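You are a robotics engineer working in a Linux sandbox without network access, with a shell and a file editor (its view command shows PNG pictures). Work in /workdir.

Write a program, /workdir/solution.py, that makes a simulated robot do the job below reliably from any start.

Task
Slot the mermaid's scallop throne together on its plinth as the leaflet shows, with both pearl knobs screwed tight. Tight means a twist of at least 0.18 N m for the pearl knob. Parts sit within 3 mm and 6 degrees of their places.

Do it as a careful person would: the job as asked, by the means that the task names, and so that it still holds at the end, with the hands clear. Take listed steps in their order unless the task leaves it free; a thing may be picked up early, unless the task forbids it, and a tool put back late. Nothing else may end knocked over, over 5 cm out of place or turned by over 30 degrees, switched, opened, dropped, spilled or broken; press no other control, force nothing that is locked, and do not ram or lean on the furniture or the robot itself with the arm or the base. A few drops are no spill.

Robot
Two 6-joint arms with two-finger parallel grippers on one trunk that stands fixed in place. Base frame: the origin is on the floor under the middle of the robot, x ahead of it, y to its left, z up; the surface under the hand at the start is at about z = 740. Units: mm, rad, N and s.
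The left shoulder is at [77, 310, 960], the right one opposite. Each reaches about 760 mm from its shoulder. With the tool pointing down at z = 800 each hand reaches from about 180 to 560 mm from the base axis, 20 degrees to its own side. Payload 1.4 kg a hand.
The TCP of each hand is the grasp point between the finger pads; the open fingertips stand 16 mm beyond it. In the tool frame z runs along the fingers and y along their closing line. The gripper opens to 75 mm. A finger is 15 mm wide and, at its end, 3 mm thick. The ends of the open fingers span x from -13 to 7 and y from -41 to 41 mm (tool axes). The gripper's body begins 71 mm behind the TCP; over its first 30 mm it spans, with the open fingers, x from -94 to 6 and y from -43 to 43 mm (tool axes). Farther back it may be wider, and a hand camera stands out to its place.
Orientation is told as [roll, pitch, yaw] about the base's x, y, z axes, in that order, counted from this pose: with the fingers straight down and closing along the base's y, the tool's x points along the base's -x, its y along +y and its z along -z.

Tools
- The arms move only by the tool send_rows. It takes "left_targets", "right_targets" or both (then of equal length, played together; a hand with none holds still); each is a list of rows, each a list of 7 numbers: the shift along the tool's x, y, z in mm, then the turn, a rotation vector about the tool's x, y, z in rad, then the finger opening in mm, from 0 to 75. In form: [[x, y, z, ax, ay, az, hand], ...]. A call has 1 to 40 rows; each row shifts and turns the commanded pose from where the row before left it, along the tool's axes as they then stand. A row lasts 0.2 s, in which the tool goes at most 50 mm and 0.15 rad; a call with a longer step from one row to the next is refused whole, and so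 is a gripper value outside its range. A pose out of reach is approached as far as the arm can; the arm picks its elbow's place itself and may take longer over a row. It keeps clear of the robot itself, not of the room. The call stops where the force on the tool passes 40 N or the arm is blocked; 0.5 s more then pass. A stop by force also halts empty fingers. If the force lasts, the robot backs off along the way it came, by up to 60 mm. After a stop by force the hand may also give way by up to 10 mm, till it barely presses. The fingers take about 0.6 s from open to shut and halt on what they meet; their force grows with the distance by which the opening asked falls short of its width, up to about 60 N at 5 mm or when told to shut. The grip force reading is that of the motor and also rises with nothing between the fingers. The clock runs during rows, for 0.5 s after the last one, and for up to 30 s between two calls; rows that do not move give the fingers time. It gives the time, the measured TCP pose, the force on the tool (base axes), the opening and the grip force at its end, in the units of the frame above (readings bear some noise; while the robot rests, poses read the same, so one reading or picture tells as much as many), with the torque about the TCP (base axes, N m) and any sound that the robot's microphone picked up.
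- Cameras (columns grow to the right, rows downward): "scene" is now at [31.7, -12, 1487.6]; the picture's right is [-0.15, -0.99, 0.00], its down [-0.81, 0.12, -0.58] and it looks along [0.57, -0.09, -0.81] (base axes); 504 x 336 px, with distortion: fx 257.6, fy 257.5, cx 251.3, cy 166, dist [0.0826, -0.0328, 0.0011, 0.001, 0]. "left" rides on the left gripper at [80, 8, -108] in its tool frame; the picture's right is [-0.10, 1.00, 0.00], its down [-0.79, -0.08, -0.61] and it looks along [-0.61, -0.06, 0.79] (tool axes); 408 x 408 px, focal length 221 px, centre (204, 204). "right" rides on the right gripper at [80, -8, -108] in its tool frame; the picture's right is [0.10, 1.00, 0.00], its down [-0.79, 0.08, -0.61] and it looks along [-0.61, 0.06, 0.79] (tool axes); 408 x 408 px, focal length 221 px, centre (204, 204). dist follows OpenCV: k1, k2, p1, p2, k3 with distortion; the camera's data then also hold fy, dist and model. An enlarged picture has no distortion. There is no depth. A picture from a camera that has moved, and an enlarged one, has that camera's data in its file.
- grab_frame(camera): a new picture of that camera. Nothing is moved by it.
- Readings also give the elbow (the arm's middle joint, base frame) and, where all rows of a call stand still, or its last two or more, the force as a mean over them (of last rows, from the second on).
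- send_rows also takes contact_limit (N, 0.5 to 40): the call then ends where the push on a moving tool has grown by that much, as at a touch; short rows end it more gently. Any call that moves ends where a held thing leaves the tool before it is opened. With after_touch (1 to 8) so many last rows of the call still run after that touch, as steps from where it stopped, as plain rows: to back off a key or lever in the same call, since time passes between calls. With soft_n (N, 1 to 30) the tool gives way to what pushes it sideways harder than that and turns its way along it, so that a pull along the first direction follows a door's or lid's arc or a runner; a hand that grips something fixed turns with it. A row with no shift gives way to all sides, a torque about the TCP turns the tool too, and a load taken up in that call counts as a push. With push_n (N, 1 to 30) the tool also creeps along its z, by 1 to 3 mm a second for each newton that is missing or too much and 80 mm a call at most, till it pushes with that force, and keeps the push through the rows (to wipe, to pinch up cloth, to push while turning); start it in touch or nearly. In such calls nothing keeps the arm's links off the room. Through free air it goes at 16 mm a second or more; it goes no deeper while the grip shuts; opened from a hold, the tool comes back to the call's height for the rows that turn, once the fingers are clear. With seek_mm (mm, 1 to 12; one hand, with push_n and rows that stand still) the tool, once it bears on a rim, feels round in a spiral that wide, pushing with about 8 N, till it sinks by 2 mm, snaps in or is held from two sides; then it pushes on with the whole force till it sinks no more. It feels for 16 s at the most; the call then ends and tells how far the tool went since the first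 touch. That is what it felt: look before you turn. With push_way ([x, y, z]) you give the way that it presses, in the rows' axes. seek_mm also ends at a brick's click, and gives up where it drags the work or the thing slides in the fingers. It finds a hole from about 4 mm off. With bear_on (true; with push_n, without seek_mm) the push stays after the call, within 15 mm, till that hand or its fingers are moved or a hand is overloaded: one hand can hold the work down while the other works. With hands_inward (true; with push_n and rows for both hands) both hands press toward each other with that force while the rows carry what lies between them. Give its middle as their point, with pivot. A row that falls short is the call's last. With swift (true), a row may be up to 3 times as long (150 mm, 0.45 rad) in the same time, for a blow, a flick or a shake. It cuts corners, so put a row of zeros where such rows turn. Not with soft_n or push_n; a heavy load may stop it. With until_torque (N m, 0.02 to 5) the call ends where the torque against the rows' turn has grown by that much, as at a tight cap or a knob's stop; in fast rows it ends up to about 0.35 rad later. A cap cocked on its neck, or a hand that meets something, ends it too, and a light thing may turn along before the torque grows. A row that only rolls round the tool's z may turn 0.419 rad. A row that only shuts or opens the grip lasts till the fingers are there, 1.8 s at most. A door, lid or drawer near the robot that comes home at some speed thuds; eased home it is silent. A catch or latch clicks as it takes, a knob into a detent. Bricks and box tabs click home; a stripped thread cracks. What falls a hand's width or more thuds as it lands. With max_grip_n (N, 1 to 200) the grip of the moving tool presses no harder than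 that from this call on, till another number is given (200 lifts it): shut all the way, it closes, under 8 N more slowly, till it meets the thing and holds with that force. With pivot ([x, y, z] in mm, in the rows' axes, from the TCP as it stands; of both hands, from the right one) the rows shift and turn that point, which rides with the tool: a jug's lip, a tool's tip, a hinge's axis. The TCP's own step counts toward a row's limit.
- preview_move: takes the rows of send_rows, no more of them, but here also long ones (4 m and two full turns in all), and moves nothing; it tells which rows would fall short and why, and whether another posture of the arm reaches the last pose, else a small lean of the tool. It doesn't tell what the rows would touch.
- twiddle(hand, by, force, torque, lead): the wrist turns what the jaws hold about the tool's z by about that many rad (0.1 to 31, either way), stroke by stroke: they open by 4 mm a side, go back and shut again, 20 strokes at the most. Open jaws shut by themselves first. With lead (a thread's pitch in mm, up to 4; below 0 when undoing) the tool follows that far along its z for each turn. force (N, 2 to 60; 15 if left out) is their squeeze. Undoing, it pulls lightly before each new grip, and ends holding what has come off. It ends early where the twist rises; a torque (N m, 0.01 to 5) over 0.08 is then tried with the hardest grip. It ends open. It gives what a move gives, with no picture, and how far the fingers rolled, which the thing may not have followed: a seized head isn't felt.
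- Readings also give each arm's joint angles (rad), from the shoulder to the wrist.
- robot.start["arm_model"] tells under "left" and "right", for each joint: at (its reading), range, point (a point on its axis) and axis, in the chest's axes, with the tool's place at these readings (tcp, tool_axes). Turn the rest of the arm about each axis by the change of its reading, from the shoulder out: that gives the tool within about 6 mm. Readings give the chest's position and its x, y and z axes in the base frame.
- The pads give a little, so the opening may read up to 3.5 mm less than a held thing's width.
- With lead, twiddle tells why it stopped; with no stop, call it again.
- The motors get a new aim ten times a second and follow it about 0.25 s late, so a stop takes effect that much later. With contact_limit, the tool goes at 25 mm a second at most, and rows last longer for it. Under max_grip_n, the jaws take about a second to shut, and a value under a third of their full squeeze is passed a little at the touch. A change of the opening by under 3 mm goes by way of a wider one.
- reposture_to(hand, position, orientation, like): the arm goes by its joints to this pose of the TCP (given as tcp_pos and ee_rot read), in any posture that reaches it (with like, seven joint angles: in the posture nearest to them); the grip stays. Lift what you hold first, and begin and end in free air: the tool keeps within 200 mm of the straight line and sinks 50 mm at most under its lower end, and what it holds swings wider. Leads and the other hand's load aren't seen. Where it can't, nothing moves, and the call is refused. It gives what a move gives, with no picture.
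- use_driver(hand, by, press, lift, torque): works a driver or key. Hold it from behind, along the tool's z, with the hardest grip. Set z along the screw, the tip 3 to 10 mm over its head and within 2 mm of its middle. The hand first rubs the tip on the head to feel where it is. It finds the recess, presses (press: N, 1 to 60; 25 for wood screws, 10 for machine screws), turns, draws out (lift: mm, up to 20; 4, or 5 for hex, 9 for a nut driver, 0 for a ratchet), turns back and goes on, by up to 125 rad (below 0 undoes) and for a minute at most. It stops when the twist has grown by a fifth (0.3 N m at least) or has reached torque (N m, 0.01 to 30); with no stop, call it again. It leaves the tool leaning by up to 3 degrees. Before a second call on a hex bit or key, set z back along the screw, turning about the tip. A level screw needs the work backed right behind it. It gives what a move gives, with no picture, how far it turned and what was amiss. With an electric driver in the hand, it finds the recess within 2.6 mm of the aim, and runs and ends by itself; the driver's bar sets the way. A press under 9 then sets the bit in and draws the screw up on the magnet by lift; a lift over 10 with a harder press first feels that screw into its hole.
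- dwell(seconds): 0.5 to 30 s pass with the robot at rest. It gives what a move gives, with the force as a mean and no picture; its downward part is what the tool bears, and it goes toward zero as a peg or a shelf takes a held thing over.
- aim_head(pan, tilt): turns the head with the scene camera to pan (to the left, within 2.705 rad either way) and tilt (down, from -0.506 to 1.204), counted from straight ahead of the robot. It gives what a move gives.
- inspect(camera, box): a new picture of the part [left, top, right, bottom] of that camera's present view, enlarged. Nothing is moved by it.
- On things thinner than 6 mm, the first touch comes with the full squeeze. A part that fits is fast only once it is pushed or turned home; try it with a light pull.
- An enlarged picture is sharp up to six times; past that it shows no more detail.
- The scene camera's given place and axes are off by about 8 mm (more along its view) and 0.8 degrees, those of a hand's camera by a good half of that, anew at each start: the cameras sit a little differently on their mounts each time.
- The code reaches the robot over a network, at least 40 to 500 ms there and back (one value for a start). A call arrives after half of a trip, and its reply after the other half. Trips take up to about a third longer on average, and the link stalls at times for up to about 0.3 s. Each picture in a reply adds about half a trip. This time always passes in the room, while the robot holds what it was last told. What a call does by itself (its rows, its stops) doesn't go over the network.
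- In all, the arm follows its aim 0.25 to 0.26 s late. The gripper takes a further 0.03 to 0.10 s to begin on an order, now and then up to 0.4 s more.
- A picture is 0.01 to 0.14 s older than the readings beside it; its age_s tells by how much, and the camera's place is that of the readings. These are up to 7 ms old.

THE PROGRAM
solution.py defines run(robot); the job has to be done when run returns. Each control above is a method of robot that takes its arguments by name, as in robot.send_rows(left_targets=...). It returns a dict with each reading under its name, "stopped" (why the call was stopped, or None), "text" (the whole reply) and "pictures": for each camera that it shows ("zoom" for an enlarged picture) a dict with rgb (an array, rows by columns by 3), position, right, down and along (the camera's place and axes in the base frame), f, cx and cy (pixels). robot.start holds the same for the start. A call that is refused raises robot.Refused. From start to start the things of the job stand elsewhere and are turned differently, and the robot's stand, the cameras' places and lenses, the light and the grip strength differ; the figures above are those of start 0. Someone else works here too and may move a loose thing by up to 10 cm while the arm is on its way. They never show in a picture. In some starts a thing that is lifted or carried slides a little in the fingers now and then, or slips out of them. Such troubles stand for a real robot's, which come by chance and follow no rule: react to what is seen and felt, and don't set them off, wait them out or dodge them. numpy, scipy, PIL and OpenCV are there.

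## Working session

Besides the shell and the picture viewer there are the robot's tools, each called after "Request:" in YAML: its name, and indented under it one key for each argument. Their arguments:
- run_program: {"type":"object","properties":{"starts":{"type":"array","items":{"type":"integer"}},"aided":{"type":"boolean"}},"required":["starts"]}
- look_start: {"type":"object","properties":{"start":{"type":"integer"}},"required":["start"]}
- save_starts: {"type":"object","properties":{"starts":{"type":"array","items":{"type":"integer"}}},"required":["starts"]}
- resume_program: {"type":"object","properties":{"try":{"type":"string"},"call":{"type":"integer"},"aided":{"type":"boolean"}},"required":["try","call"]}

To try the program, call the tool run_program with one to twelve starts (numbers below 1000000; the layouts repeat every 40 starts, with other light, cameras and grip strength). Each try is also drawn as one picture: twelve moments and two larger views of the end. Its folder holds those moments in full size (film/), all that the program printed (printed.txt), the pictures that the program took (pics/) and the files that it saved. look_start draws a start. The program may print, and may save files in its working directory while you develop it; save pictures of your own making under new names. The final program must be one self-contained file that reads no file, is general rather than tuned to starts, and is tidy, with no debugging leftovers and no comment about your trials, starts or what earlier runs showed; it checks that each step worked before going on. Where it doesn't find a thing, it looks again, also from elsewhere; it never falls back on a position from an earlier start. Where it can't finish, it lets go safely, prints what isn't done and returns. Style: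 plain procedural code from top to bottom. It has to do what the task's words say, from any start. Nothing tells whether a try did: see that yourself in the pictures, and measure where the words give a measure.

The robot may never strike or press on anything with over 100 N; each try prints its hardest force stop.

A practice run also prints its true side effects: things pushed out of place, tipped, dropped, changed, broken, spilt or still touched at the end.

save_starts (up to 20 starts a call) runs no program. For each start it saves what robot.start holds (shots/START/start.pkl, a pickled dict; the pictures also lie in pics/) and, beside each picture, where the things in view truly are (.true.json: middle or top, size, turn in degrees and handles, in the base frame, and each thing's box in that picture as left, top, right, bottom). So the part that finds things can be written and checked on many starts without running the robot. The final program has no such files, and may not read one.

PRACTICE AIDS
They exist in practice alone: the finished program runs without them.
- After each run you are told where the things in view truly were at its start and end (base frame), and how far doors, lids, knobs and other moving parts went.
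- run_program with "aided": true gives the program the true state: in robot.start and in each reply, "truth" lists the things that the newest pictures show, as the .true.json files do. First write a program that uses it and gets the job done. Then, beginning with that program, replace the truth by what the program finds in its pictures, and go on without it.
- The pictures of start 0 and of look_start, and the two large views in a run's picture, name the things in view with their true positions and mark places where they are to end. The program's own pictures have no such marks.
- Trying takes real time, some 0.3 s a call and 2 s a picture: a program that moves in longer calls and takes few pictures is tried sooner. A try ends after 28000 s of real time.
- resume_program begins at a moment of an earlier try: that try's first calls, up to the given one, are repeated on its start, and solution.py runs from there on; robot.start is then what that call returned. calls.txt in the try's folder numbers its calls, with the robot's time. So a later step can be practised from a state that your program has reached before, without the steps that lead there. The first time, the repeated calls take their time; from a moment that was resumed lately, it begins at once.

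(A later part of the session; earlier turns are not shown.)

View /workdir/v/a.png

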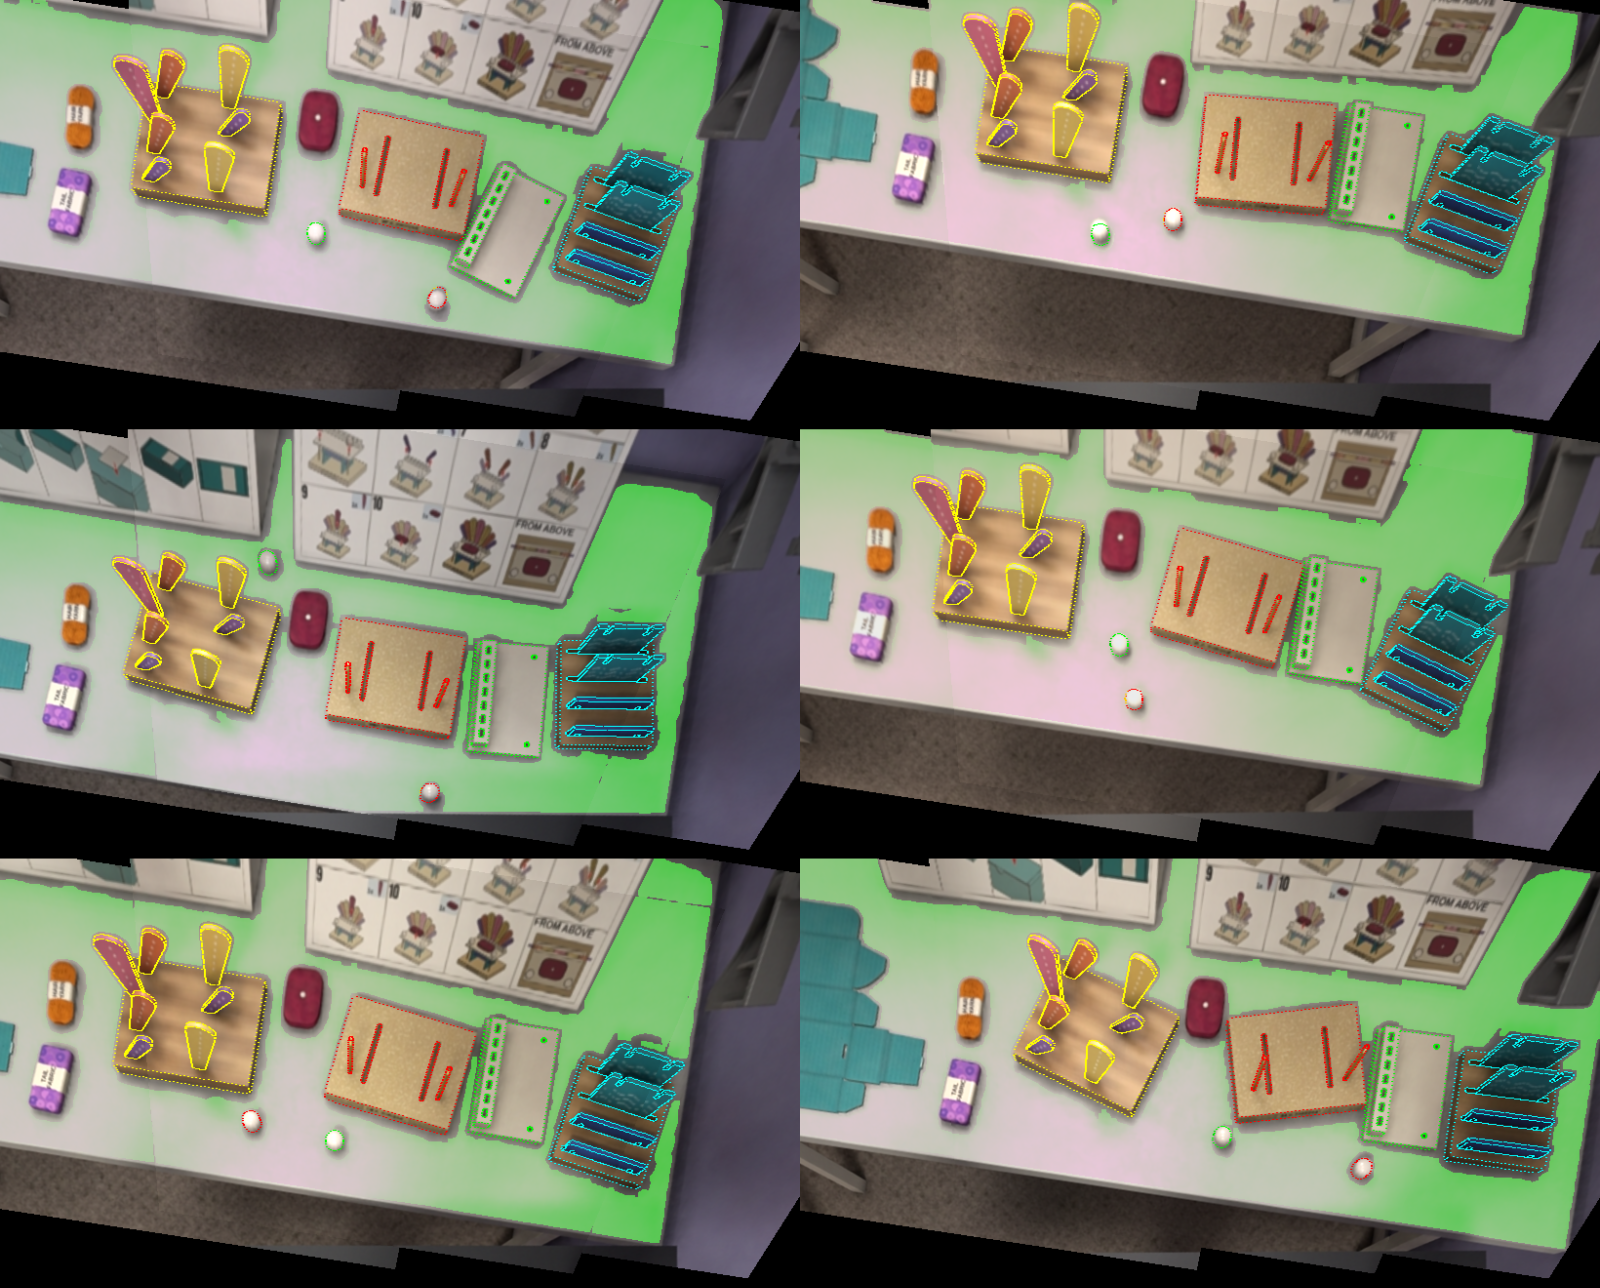

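```bash
cd /workdir; ls; ls src runs; wc -l src/*.py; cat src/a_geometry.py src/b_shapes.py
```

```text
__pycache__
_all.py
dev.py
exp.py
kin.py
lay.py
m1.py
m10.py
m11.py
m2.py
m3.py
m4.py
m5.py
m6.py
m7.py
m8.py
m9.py
meas.py
mont.py
pics
runs
shots
solution.py
src
start0
v
runs:
002_start1
003_start0
004_start0
005_start0
006_start0
007_start0
008_start17
009_start0
010_start0
011_start0
012_start0
012_start1
012_start2
012_start3
012_start4
012_start5
012_start6
012_start7
012_start8
012_start9

src:
a_geometry.py
b_shapes.py
c_vision.py
d_arm.py
e_world.py
f_survey.py
   55 src/a_geometry.py
  135 src/b_shapes.py
  156 src/c_vision.py
   71 src/d_arm.py
  122 src/e_world.py
  130 src/f_survey.py
  669 total
"""Builds the scallop throne: panels, rails, seat, knobs, ribs and cushion, in the leaflet's order."""
import cv2
import numpy as np
from numpy.lib.stride_tricks import sliding_window_view
from scipy.spatial import ConvexHull
from scipy.spatial.transform import Rotation


# ---------------------------------------------------------------- poses (4 x 4, mm)

def frame(x=0., y=0., z=0., roll=0., pitch=0., yaw=0.):
    """The pose at a place, turned by degrees about x, then y, then z."""
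    a, b, c = np.radians((roll, pitch, yaw))
    sa, ca, sb, cb, sc, cc = np.sin(a), np.cos(a), np.sin(b), np.cos(b), np.sin(c), np.cos(c)
    return np.array([[cc * cb, cc * sb * sa - sc * ca, cc * sb * ca + sc * sa, x],
                     [sc * cb, sc * sb * sa + cc * ca, sc * sb * ca - cc * sa, y],
                     [-sb, cb * sa, cb * ca, z],
                     [0, 0, 0, 1]])


def inv(pose):
    back = np.eye(4)
    back[:3, :3] = pose[:3, :3].T
    back[:3, 3] = -pose[:3, 3] @ pose[:3, :3]
    return back


def from_step(step):
    """The pose for a shift and a rotation vector."""
    pose = frame(*step[:3])
    pose[:3, :3] = Rotation.from_rotvec(step[3:]).as_matrix()
    return pose


def to_step(pose):
    return np.r_[pose[:3, 3], Rotation.from_matrix(pose[:3, :3]).as_rotvec()]


def carry(pose, points):
    return np.asarray(points, float) @ pose[:3, :3].T + pose[:3, 3]


def heading(pose):
    return np.degrees(np.arctan2(pose[1, 0], pose[0, 0]))


def gap(a, b):
    """The distance (mm) and the angle (degrees) between two poses."""
    step = to_step(inv(a) @ b)
    return np.linalg.norm(step[:3]), np.degrees(np.linalg.norm(step[3:]))


def wrap(degrees):
    return (degrees + 180) % 360 - 180


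# ---------------------------------------------------------------- shapes of the things
# A shape holds convex solids, which block sight and motion, and points along its edges. An edge point is a row of
# place, direction, the normals of its two faces and its kind.

CREASE, RIM, OUTLINE = 0, 1, 2


def edge(a, b, first, second, kind=CREASE, step=4.):
    a, b = np.array(a, float), np.array(b, float)
    length = np.linalg.norm(b - a)
    count = max(1, round(length / step))
    along = (np.arange(count) + 1) / (count + 1)
    return np.c_[a + along[:, None] * (b - a), np.tile(np.r_[(b - a) / length, first, second, kind], (count, 1))]


def ring(x, y, radius, sides=16):
    return [(x + radius * np.cos(a), y + radius * np.sin(a)) for a in np.arange(sides) * 2 * np.pi / sides]


def oblong(x, y, length, width):
    return [(x + i * length / 2, y + j * width / 2) for i, j in ((-1, -1), (1, -1), (1, 1), (-1, 1))]


def layers(outline, *heights):
    return np.array([(x, y, z) for z in heights for x, y in outline], float)


def rim(outline, z, step=2.5):
    """The edges round a hole, which is darker than the face that it is in."""
    points = layers(outline, z)
    return np.vstack([edge(a, b, (0, 0, 1), (0, 0, 1), RIM, step) for a, b in zip(points, np.roll(points, -1, 0))])


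def prism(outline, low, high, step=4.):
    """The edges of an anticlockwise outline raised from low to high."""
    points = layers(outline, 0)
    sides = np.roll(points, -1, 0) - points
    normals = np.cross(sides, (0, 0, 1)) / np.linalg.norm(sides, axis=1)[:, None]
    rows = []
    for point, side, normal, before in zip(points, sides, normals, np.roll(normals, 1, 0)):
        for z, face in ((low, -1), (high, 1)):
            rows.append(edge(point + (0, 0, z), point + side + (0, 0, z), (0, 0, face), normal, CREASE, step))
        rows.append(edge(point + (0, 0, low), point + (0, 0, high), before, normal,
                         CREASE if before @ normal < .8 else OUTLINE, step))
    return np.vstack(rows)


def rounded(points, step=3.):
    """The edges of a smooth convex solid, which show only where they are its outline."""
    hull = ConvexHull(points)
    normals = hull.equations[:, :3]
    return np.vstack([edge(*hull.points[np.intersect1d(hull.simplices[i], hull.simplices[j])], normals[i], normals[j],
                           OUTLINE, step)
                      for i, near in enumerate(hull.neighbors) for j in near
                      if i < j and normals[i] @ normals[j] < .9999])


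def shape(edges, solids):
    return dict(edges=np.vstack(edges), solids=[np.array(solid, float) for solid in solids],
                planes=[np.unique(ConvexHull(solid).equations.round(5), axis=0) for solid in solids])


def moved_edges(pose, edges):
    turned = (edges[:, 3:12].reshape(-1, 3) @ pose[:3, :3].T).reshape(-1, 9)
    return np.c_[carry(pose, edges[:, :3]), turned, edges[:, 12]]


def moved_planes(pose, planes):
    return planes @ inv(pose)


def plate(outline, pieces, step=3.):
    """A 6 mm plate that stands in its x-z plane."""
    upright = frame(roll=90)
    return shape([moved_edges(upright, prism(outline, -3, 3, step))],
                 [carry(upright, layers(piece, -3, 3)) for piece in pieces])


def notched_plate(length, height, notch, top):
    """A plate with two notches, 15 mm deep, in its top or bottom; its origin is the middle of its foot."""
    stops = (length / 2, notch + 3.4, notch - 3.4, 3.4 - notch, -3.4 - notch, -length / 2)
    levels = (0, 0, 15, 15, 0, 0, 15, 15, 0, 0)
    outline = [(-length / 2, 0), (length / 2, 0)] + [(x, height - z) for x, z in zip(np.repeat(stops, 2)[1:-1], levels)]
    pieces = [oblong(0, height / 2 - 7.5, length, height - 15)]
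    pieces += [oblong((a + b) / 2, height / 2, a - b, height) for a, b in zip(stops[::2], stops[1::2])]
    if top:
        return plate(outline, pieces)
    return plate([(-x, height - z) for x, z in outline], [[(-x, height - z) for x, z in piece] for piece in pieces])


def rib_plate(x, z, half, cap, lean):
    """A rib that leans to +x, given by its head; its origin is the middle of its shoulder."""
    head = carry(frame(x, z, yaw=-lean), [(half * np.cos(a), cap * np.sin(a), 0) for a in np.linspace(0, np.pi, 9)])
    blade = [(9.35, 0), *head[:, :2], (-9.35, 0)]
    return plate([(-6, 0), (-6, -TENON), (6, -TENON), (6, 0)] + blade, [blade, oblong(0, -TENON / 2 + 1, 12, TENON + 2)], 2.)


def board(length, width, height, holes):
    outline = oblong(0, 0, length, width)
    return [prism(outline, 0, height, 6.)] + [rim(hole, height) for hole in holes], [layers(outline, 0, height)]


TABLE = 740.
TENON = 16.
POSTS = ((-68, -35), (68, -35))
POST_TOP = 97.
HEADS = dict(purple=(32.9, 39.9, 10.4, 12.7, 42), orange=(35.7, 64.1, 14.7, 13.2, 28),
             yellow=(23.9, 84.6, 18.8, 13.5, 15), pink=(0, 93.2, 20.6, 13.9, 0))
ROWS = (-63, -21, 21, 63)
KNOB_PROFILE = ((9.3, 0), (13.2, 4), (13.2, 17), (11.3, 21), (5.5, 24))


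def make_shapes():
    shapes = {colour: rib_plate(*head) for colour, head in HEADS.items()}
    shapes['panel'] = notched_plate(90, 70, 28, True)
    shapes['rail'] = notched_plate(116, 30, 45, False)
    edges, solids = board(190, 150, 20, [oblong(x, 0, 6.8, 90.8) for x in (-45, 45)])
    shapes['plinth'] = shape(edges + [prism(ring(*post, 2.9), 20, POST_TOP - 1) for post in POSTS],
                             solids + [layers(ring(*post, 2.9, 8), 20, POST_TOP) for post in POSTS])
    edges, solids = board(170, 110, 7, [ring(*post, 3.7) for post in POSTS])
    comb = oblong(0, 40, 156, 22)
    shapes['seat'] = shape(edges + [prism(comb, 7, 23, 6.)] + [rim(oblong(21 * k, 40, 12.8, 6.8), 23) for k in range(-3, 4)],
                           solids + [layers(comb, 6, 23)])
    shapes['rib rack'] = shape(*board(200, 160, 22, [oblong(x, y, 12.8, 7.1) for x in (-75, 25) for y in ROWS]))
    shapes['plate rack'] = shape(*board(140, 160, 16, [oblong(0, y, 122, 7.2) for y in ROWS]))
    barrel = np.vstack([layers(ring(0, 0, radius, 20), z) for radius, z in KNOB_PROFILE])
    shapes['knob'] = shape([rounded(barrel)], [barrel[::2]])
    outline = [np.sign(point) * np.abs(point) ** .5 * (42, 27) for point in ring(0, 0, 1, 32)]
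    shapes['cushion'] = shape([prism(outline, 0, 16)], [layers(outline[::2], 0, 17)])
    return shapes


SHAPES = make_shapes()
```

```bash
cd /workdir; cat src/c_vision.py src/d_arm.py
```

```text
# ---------------------------------------------------------------- matching shapes to pictures
# A view is a picture with its camera's pose and lens. Blockers are the planes of solids that may hide an edge.

def make_view(rgb, pose, focal, cx, cy):
    image = cv2.GaussianBlur(rgb.astype(np.float32), (0, 0), .7)
    gain = 130 / max(40., float(np.percentile(image, 75)))
    return dict(image=image * gain, gain=gain, pose=pose, focal=focal, centre=np.array([cx, cy]) - .5)


def project(view, points):
    local = carry(inv(view['pose']), points)
    return local[:, :2] / np.maximum(local[:, 2:], 1.) * view['focal'] + view['centre'], local


def hidden(points, eye, blockers):
    """Tells for each point whether a solid lies between it and the eye."""
    blockers = [planes for planes in blockers if (planes @ np.r_[eye, 1]).max() > 0]
    if not blockers or not len(points):
        return np.zeros(len(points), bool)
    planes, starts = np.vstack(blockers), np.cumsum([0] + [len(planes) for planes in blockers[:-1]])
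    height = points @ planes[:, :3].T + planes[:, 3] + .4
    rise = (eye - points) @ planes[:, :3].T
    cross = -height / np.where(abs(rise) < 1e-9, 1e-9, rise)
    enter = np.maximum.reduceat(np.where(rise < 0, cross, 0), starts, 1)
    leave = np.minimum.reduceat(np.where(rise >= 0, cross, 1), starts, 1)
    return (enter.clip(0) < leave.clip(None, 1)).any(1)


def seen_edges(view, form, pose, blockers):
    """The edge points of a shape at a pose that the view can show."""
    eye = carry(inv(pose), view['pose'][:3, 3])
    edges = form['edges']
    sight = eye - edges[:, :3]
    first, second = (sight * edges[:, 6:9]).sum(1) > 0, (sight * edges[:, 9:12]).sum(1) > 0
    edges = edges[np.where(edges[:, 12] == OUTLINE, first ^ second, first | second)]
    edges = edges[~hidden(edges[:, :3], eye, form['planes'])]
    return edges[~hidden(carry(pose, edges[:, :3]), view['pose'][:3, 3], blockers)]


def edge_pixels(view, edges, pose):
    """Each edge point's pixel, its normal in the picture, its place before the camera, and whether it's in the frame."""
    pixels, local = project(view, carry(pose, edges[:, :3]))
    along = project(view, carry(pose, edges[:, :3] + .01 * edges[:, 3:6]))[0] - pixels
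    normals = along[:, ::-1] * (1, -1) / (np.linalg.norm(along, axis=1)[:, None] + 1e-12)
    inside = (pixels > 3).all(1) & (pixels < np.array(view['image'].shape[1::-1]) - 4).all(1) & (local[:, 2] > 20)
    return pixels, normals, local, inside


def edge_offsets(view, pixels, normals, kinds, reach):
    """How far along each normal the picture has a step of colour; infinite where it has none."""
    steps = np.arange(-reach - 1.5, reach + 1.51, .5)
    profile = 0
    for aside in (-1.5, 0, 1.5):
        at = (pixels + aside * normals[:, ::-1] * (1, -1))[:, None] + steps[:, None] * normals[:, None]
        profile = profile + cv2.remap(view['image'], at.astype(np.float32), None, cv2.INTER_LINEAR,
                                      borderMode=cv2.BORDER_REPLICATE) / 3
    change = profile[:, 2:] - profile[:, :-2]
    strength = np.where((kinds == RIM)[:, None] & (change.sum(2) > 0), 0, np.linalg.norm(change, axis=2))
    before, middle, after, steps = strength[:, :-2], strength[:, 1:-1], strength[:, 2:], steps[2:-2]
    merit = np.where((middle >= before) & (middle >= after) & (middle > 3),
                     np.sqrt(middle) * np.exp(-(steps / reach) ** 2), 0)
    best = np.arange(len(pixels)), merit.argmax(1)
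    before, middle, after = before[best], middle[best], after[best]
    offsets = steps[best[1]] + .25 * (before - after) / np.minimum(before - 2 * middle + after, -1e-6)
    return np.where(merit[best] > 0, offsets, np.inf)


def refine(views, edge_sets, pose, guess, spread, reaches=(4, 3, 2, 2, 1.5)):
    """Draws a pose onto the edges in the views, within spread (mm and degrees, own axes) of the guess.

    Returns the pose, the share of its edge points that each view bears out, and its remaining spread.
    """
    stiffness = 1 / (np.array(spread, float) * np.r_[1, 1, 1, np.radians((1, 1, 1))] + 1e-6) ** 2
    for reach in reaches:
        slopes, misses, scales, shares = [np.zeros((0, 6))], [[]], [[]], []
        for view, edges in zip(views, edge_sets):
            pixels, normals, local, inside = edge_pixels(view, edges, pose)
            if inside.sum() < 3:
                shares.append(0.)
                continue
            edges, pixels, normals, local = edges[inside], pixels[inside], normals[inside], local[inside]
            grain = max(1., view['focal'] / 600) ** .5
            miss = edge_offsets(view, pixels, normals, edges[:, 12], reach * grain)
            shares.append(np.exp(-(miss / grain) ** 2).mean())
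            slope = np.c_[normals, -(normals * local[:, :2]).sum(1) / local[:, 2]] * (view['focal'] / local[:, 2:])
            slope = slope @ view['pose'][:3, :3].T @ pose[:3, :3]
            found = np.isfinite(miss)
            slopes.append(np.c_[slope, np.cross(edges[:, :3], slope)][found])
            misses.append(miss[found])
            scales.append(np.full(found.sum(), reach * grain / 4))
        slopes, misses, scales = np.vstack(slopes), np.concatenate(misses), np.concatenate(scales)
        drift, step = to_step(inv(guess) @ pose), np.zeros(6)
        for widen in (3, 2, 1, 1):
            weights = .25 / (scales ** 2 + ((misses - slopes @ step) / widen) ** 2)
            normal = slopes.T @ (slopes * weights[:, None]) + np.diag(stiffness)
            step = np.linalg.solve(normal, slopes.T @ (weights * misses) - stiffness * drift)
        pose = pose @ from_step(step)
    return pose, np.array(shares), np.sqrt(np.diag(np.linalg.inv(normal))) * np.r_[1, 1, 1, np.degrees((1, 1, 1))]


def direction_maps(view, blur):
    """For twelve directions, how clearly each pixel lies near an edge that faces that way."""
    image = cv2.GaussianBlur(view['image'], (0, 0), .7)
    gx, gy = cv2.Sobel(image, -1, 1, 0) / 8, cv2.Sobel(image, -1, 0, 1) / 8
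    xx, xy, yy = (gx * gx).sum(2), (gx * gy).sum(2), (gy * gy).sum(2)
    size = np.sqrt(xx + yy)
    maps = np.array([((xx * np.cos(a) ** 2 + xy * np.sin(2 * a) + yy * np.sin(a) ** 2) / (size ** 2 + 1e-6)) ** 6
                     * size / (size + 4) for a in np.arange(12) * np.pi / 12], np.float32)
    return np.array([cv2.GaussianBlur(layer, (0, 0), blur) for layer in maps - maps.mean(0)])


def sweep(view, trials, reach, stride, count):
    """Slides each trial (edge points, pose) over the picture by up to reach pixels; returns the best poses."""
    half = int(np.ceil(reach / stride))
    margin = 2 * half * stride
    maps = np.pad(direction_maps(view, max(1., .7 * stride)), ((0, 0), (margin, margin), (margin, margin)))
    windows = sliding_window_view(maps, (margin + 1, margin + 1), (1, 2))[..., ::stride, ::stride]
    peaks = []
    for edges, pose in trials:
        edges = edges[::len(edges) // 300 + 1]
        pixels, normals, local, _ = edge_pixels(view, edges, pose)
        corners = np.round(pixels).astype(int) + half * stride
        near = (corners >= 0).all(1) & (corners < windows.shape[2:0:-1]).all(1)
        if near.sum() < 5:
            continue
        ways = np.round(np.arctan2(normals[near, 1], normals[near, 0]) * 12 / np.pi).astype(int) % 12
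        votes = windows[ways, corners[near, 1], corners[near, 0]].sum(0) / len(edges)
        rows, columns = np.nonzero(votes == cv2.dilate(votes, np.ones((5, 5))))
        for k in np.argsort(-votes[rows, columns])[:count]:
            shift = np.array([columns[k] - half, rows[k] - half, 0]) * stride * np.median(local[near, 2]) / view['focal']
            peaks.append((votes[rows[k], columns[k]], frame(*view['pose'][:3, :3] @ shift) @ pose))
    best = []
    for _, pose in sorted(peaks, key=lambda peak: -peak[0]):
        if len(best) < count and all(np.any(np.array(gap(pose, other)) > (3, 3)) for other in best):
            best.append(pose)
    return best


def locate(views, form, guess, spread, blockers, reach=0., turns=(0,), depths=(0,)):
    """The pose of a shape near a guess, as refine gives it; the first view is searched reach mm round."""
    edge_sets = [seen_edges(view, form, guess, blocking) for view, blocking in zip(views, blockers)]
    starts = [guess]
    if reach and len(edge_sets[0]):
        view = views[0]
        middle = carry(guess, edge_sets[0][:, :3].mean(0))
        sight = middle - view['pose'][:3, 3]
        distance = np.linalg.norm(sight)
        sight /= distance
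        trials = [(edge_sets[0], frame(*middle) @ from_step(np.r_[sight * depth, sight * np.radians(turn)])
                   @ frame(*-middle) @ guess) for turn in turns for depth in depths]
        pixels = reach * view['focal'] / distance
        starts += sweep(view, trials, pixels, int(pixels // 25) + 1, 4)
    fits = [refine(views, edge_sets, start, guess, spread) for start in starts]
    return max(fits, key=lambda fit: fit[1] @ [len(edges) for edges in edge_sets])


# ---------------------------------------------------------------- the arms' joints

SIDES = dict(left=-1, right=1)
LOWEST = np.array([-2.583, -1.536, .035, -1.536, .035, -2.059])
HIGHEST = np.array([3.019, 2.059, 3.054, 1.536, 3.107, 2.059])
UPPER_ARM, FOREARM = 264., np.hypot(245, 60)
FLANGE = frame(166.3, 0, -44, pitch=90)
DOWN = frame(pitch=180)


def shoulder(hand):
    return np.array([60., -300 * SIDES[hand], 960])


def links(hand, joints):
    """The poses of the six links and of the tool."""
    side, (a, b, c, d, e, f) = SIDES[hand], np.degrees(joints)
    poses = [frame(*shoulder(hand), yaw=side * a)]
    for step in (frame(20, pitch=b), frame(z=UPPER_ARM, pitch=c - 90), frame(245, 0, 60, pitch=d),
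                 frame(74, yaw=side * (90 - e)), frame(roll=side * f), FLANGE):
        poses.append(poses[-1] @ step)
    return poses


def solve(hand, poses):
    """The joint angles for one or many poses of the tool, and how many mm the arm could still stretch."""
    side, wrist = SIDES[hand], poses @ inv(FLANGE)
    x, y, z = np.moveaxis(wrist[..., :3, 3] - shoulder(hand), -1, 0)
    pan = np.arctan2(y, x)
    ahead = np.cos(pan)[..., None] * wrist[..., 0, :3] + np.sin(pan)[..., None] * wrist[..., 1, :3]
    aside = np.cos(pan)[..., None] * wrist[..., 1, :3] - np.sin(pan)[..., None] * wrist[..., 0, :3]
    pitch = np.arctan2(-wrist[..., 2, 0], ahead[..., 0])
    up = np.sin(pitch)[..., None] * ahead + np.cos(pitch)[..., None] * wrist[..., 2, :3]
    out, rise = np.hypot(x, y) - 20 - 74 * np.cos(pitch), z + 74 * np.sin(pitch)
    span = np.hypot(out, rise)
    bend = np.arccos(np.clip((span ** 2 - UPPER_ARM ** 2 - FOREARM ** 2) / (2 * UPPER_ARM * FOREARM), -1, 1))
    lift = np.arctan2(out, rise) - np.arctan2(FOREARM * np.sin(bend), UPPER_ARM + FOREARM * np.cos(bend))
    elbow = bend + np.arctan2(60, 245)
    joints = np.stack([side * pan, lift, elbow, pitch - lift - elbow + np.pi / 2,
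                       np.pi / 2 - side * np.arcsin(aside[..., 0].clip(-1, 1)),
                       side * np.arctan2(up[..., 1], up[..., 2])], -1)
    return joints, UPPER_ARM + FOREARM - span


def leeway(hand, poses):
    """How far the poses are from the end of the arm's reach, in mm; a degree at a joint's limit counts 2 mm."""
    joints, slack = solve(hand, poses)
    return np.minimum(slack, 2 * np.degrees(np.minimum(joints - LOWEST, HIGHEST - joints).min(-1)))


def jacobian(hand, joints):
    poses, side = links(hand, joints), SIDES[hand]
    axes = [pose[:3, k] * sign for pose, k, sign in zip(poses, (2, 1, 1, 1, 2, 0), (side, 1, 1, 1, -side, side))]
    return np.array([np.r_[np.cross(axis, poses[-1][:3, 3] - pose[:3, 3]), axis] for axis, pose in zip(axes, poses)]).T


def pointing(place, yaw=0., pitch=0.):
    """The tool's pose with the fingers down, raised forward by pitch and then turned by yaw."""
    return frame(*place, pitch=-pitch, yaw=yaw) @ DOWN


def nudged(pose, step):
    """A pose shifted, and turned about its own origin, in the base's axes."""
    return frame(*(pose[:3, 3] + step[:3])) @ from_step(np.r_[0, 0, 0, step[3:]]) @ frame(*-pose[:3, 3]) @ pose


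def between(a, b):
    """The step that nudges pose a into pose b."""
    return np.r_[b[:3, 3] - a[:3, 3], to_step(b @ inv(a))[3:]]
```

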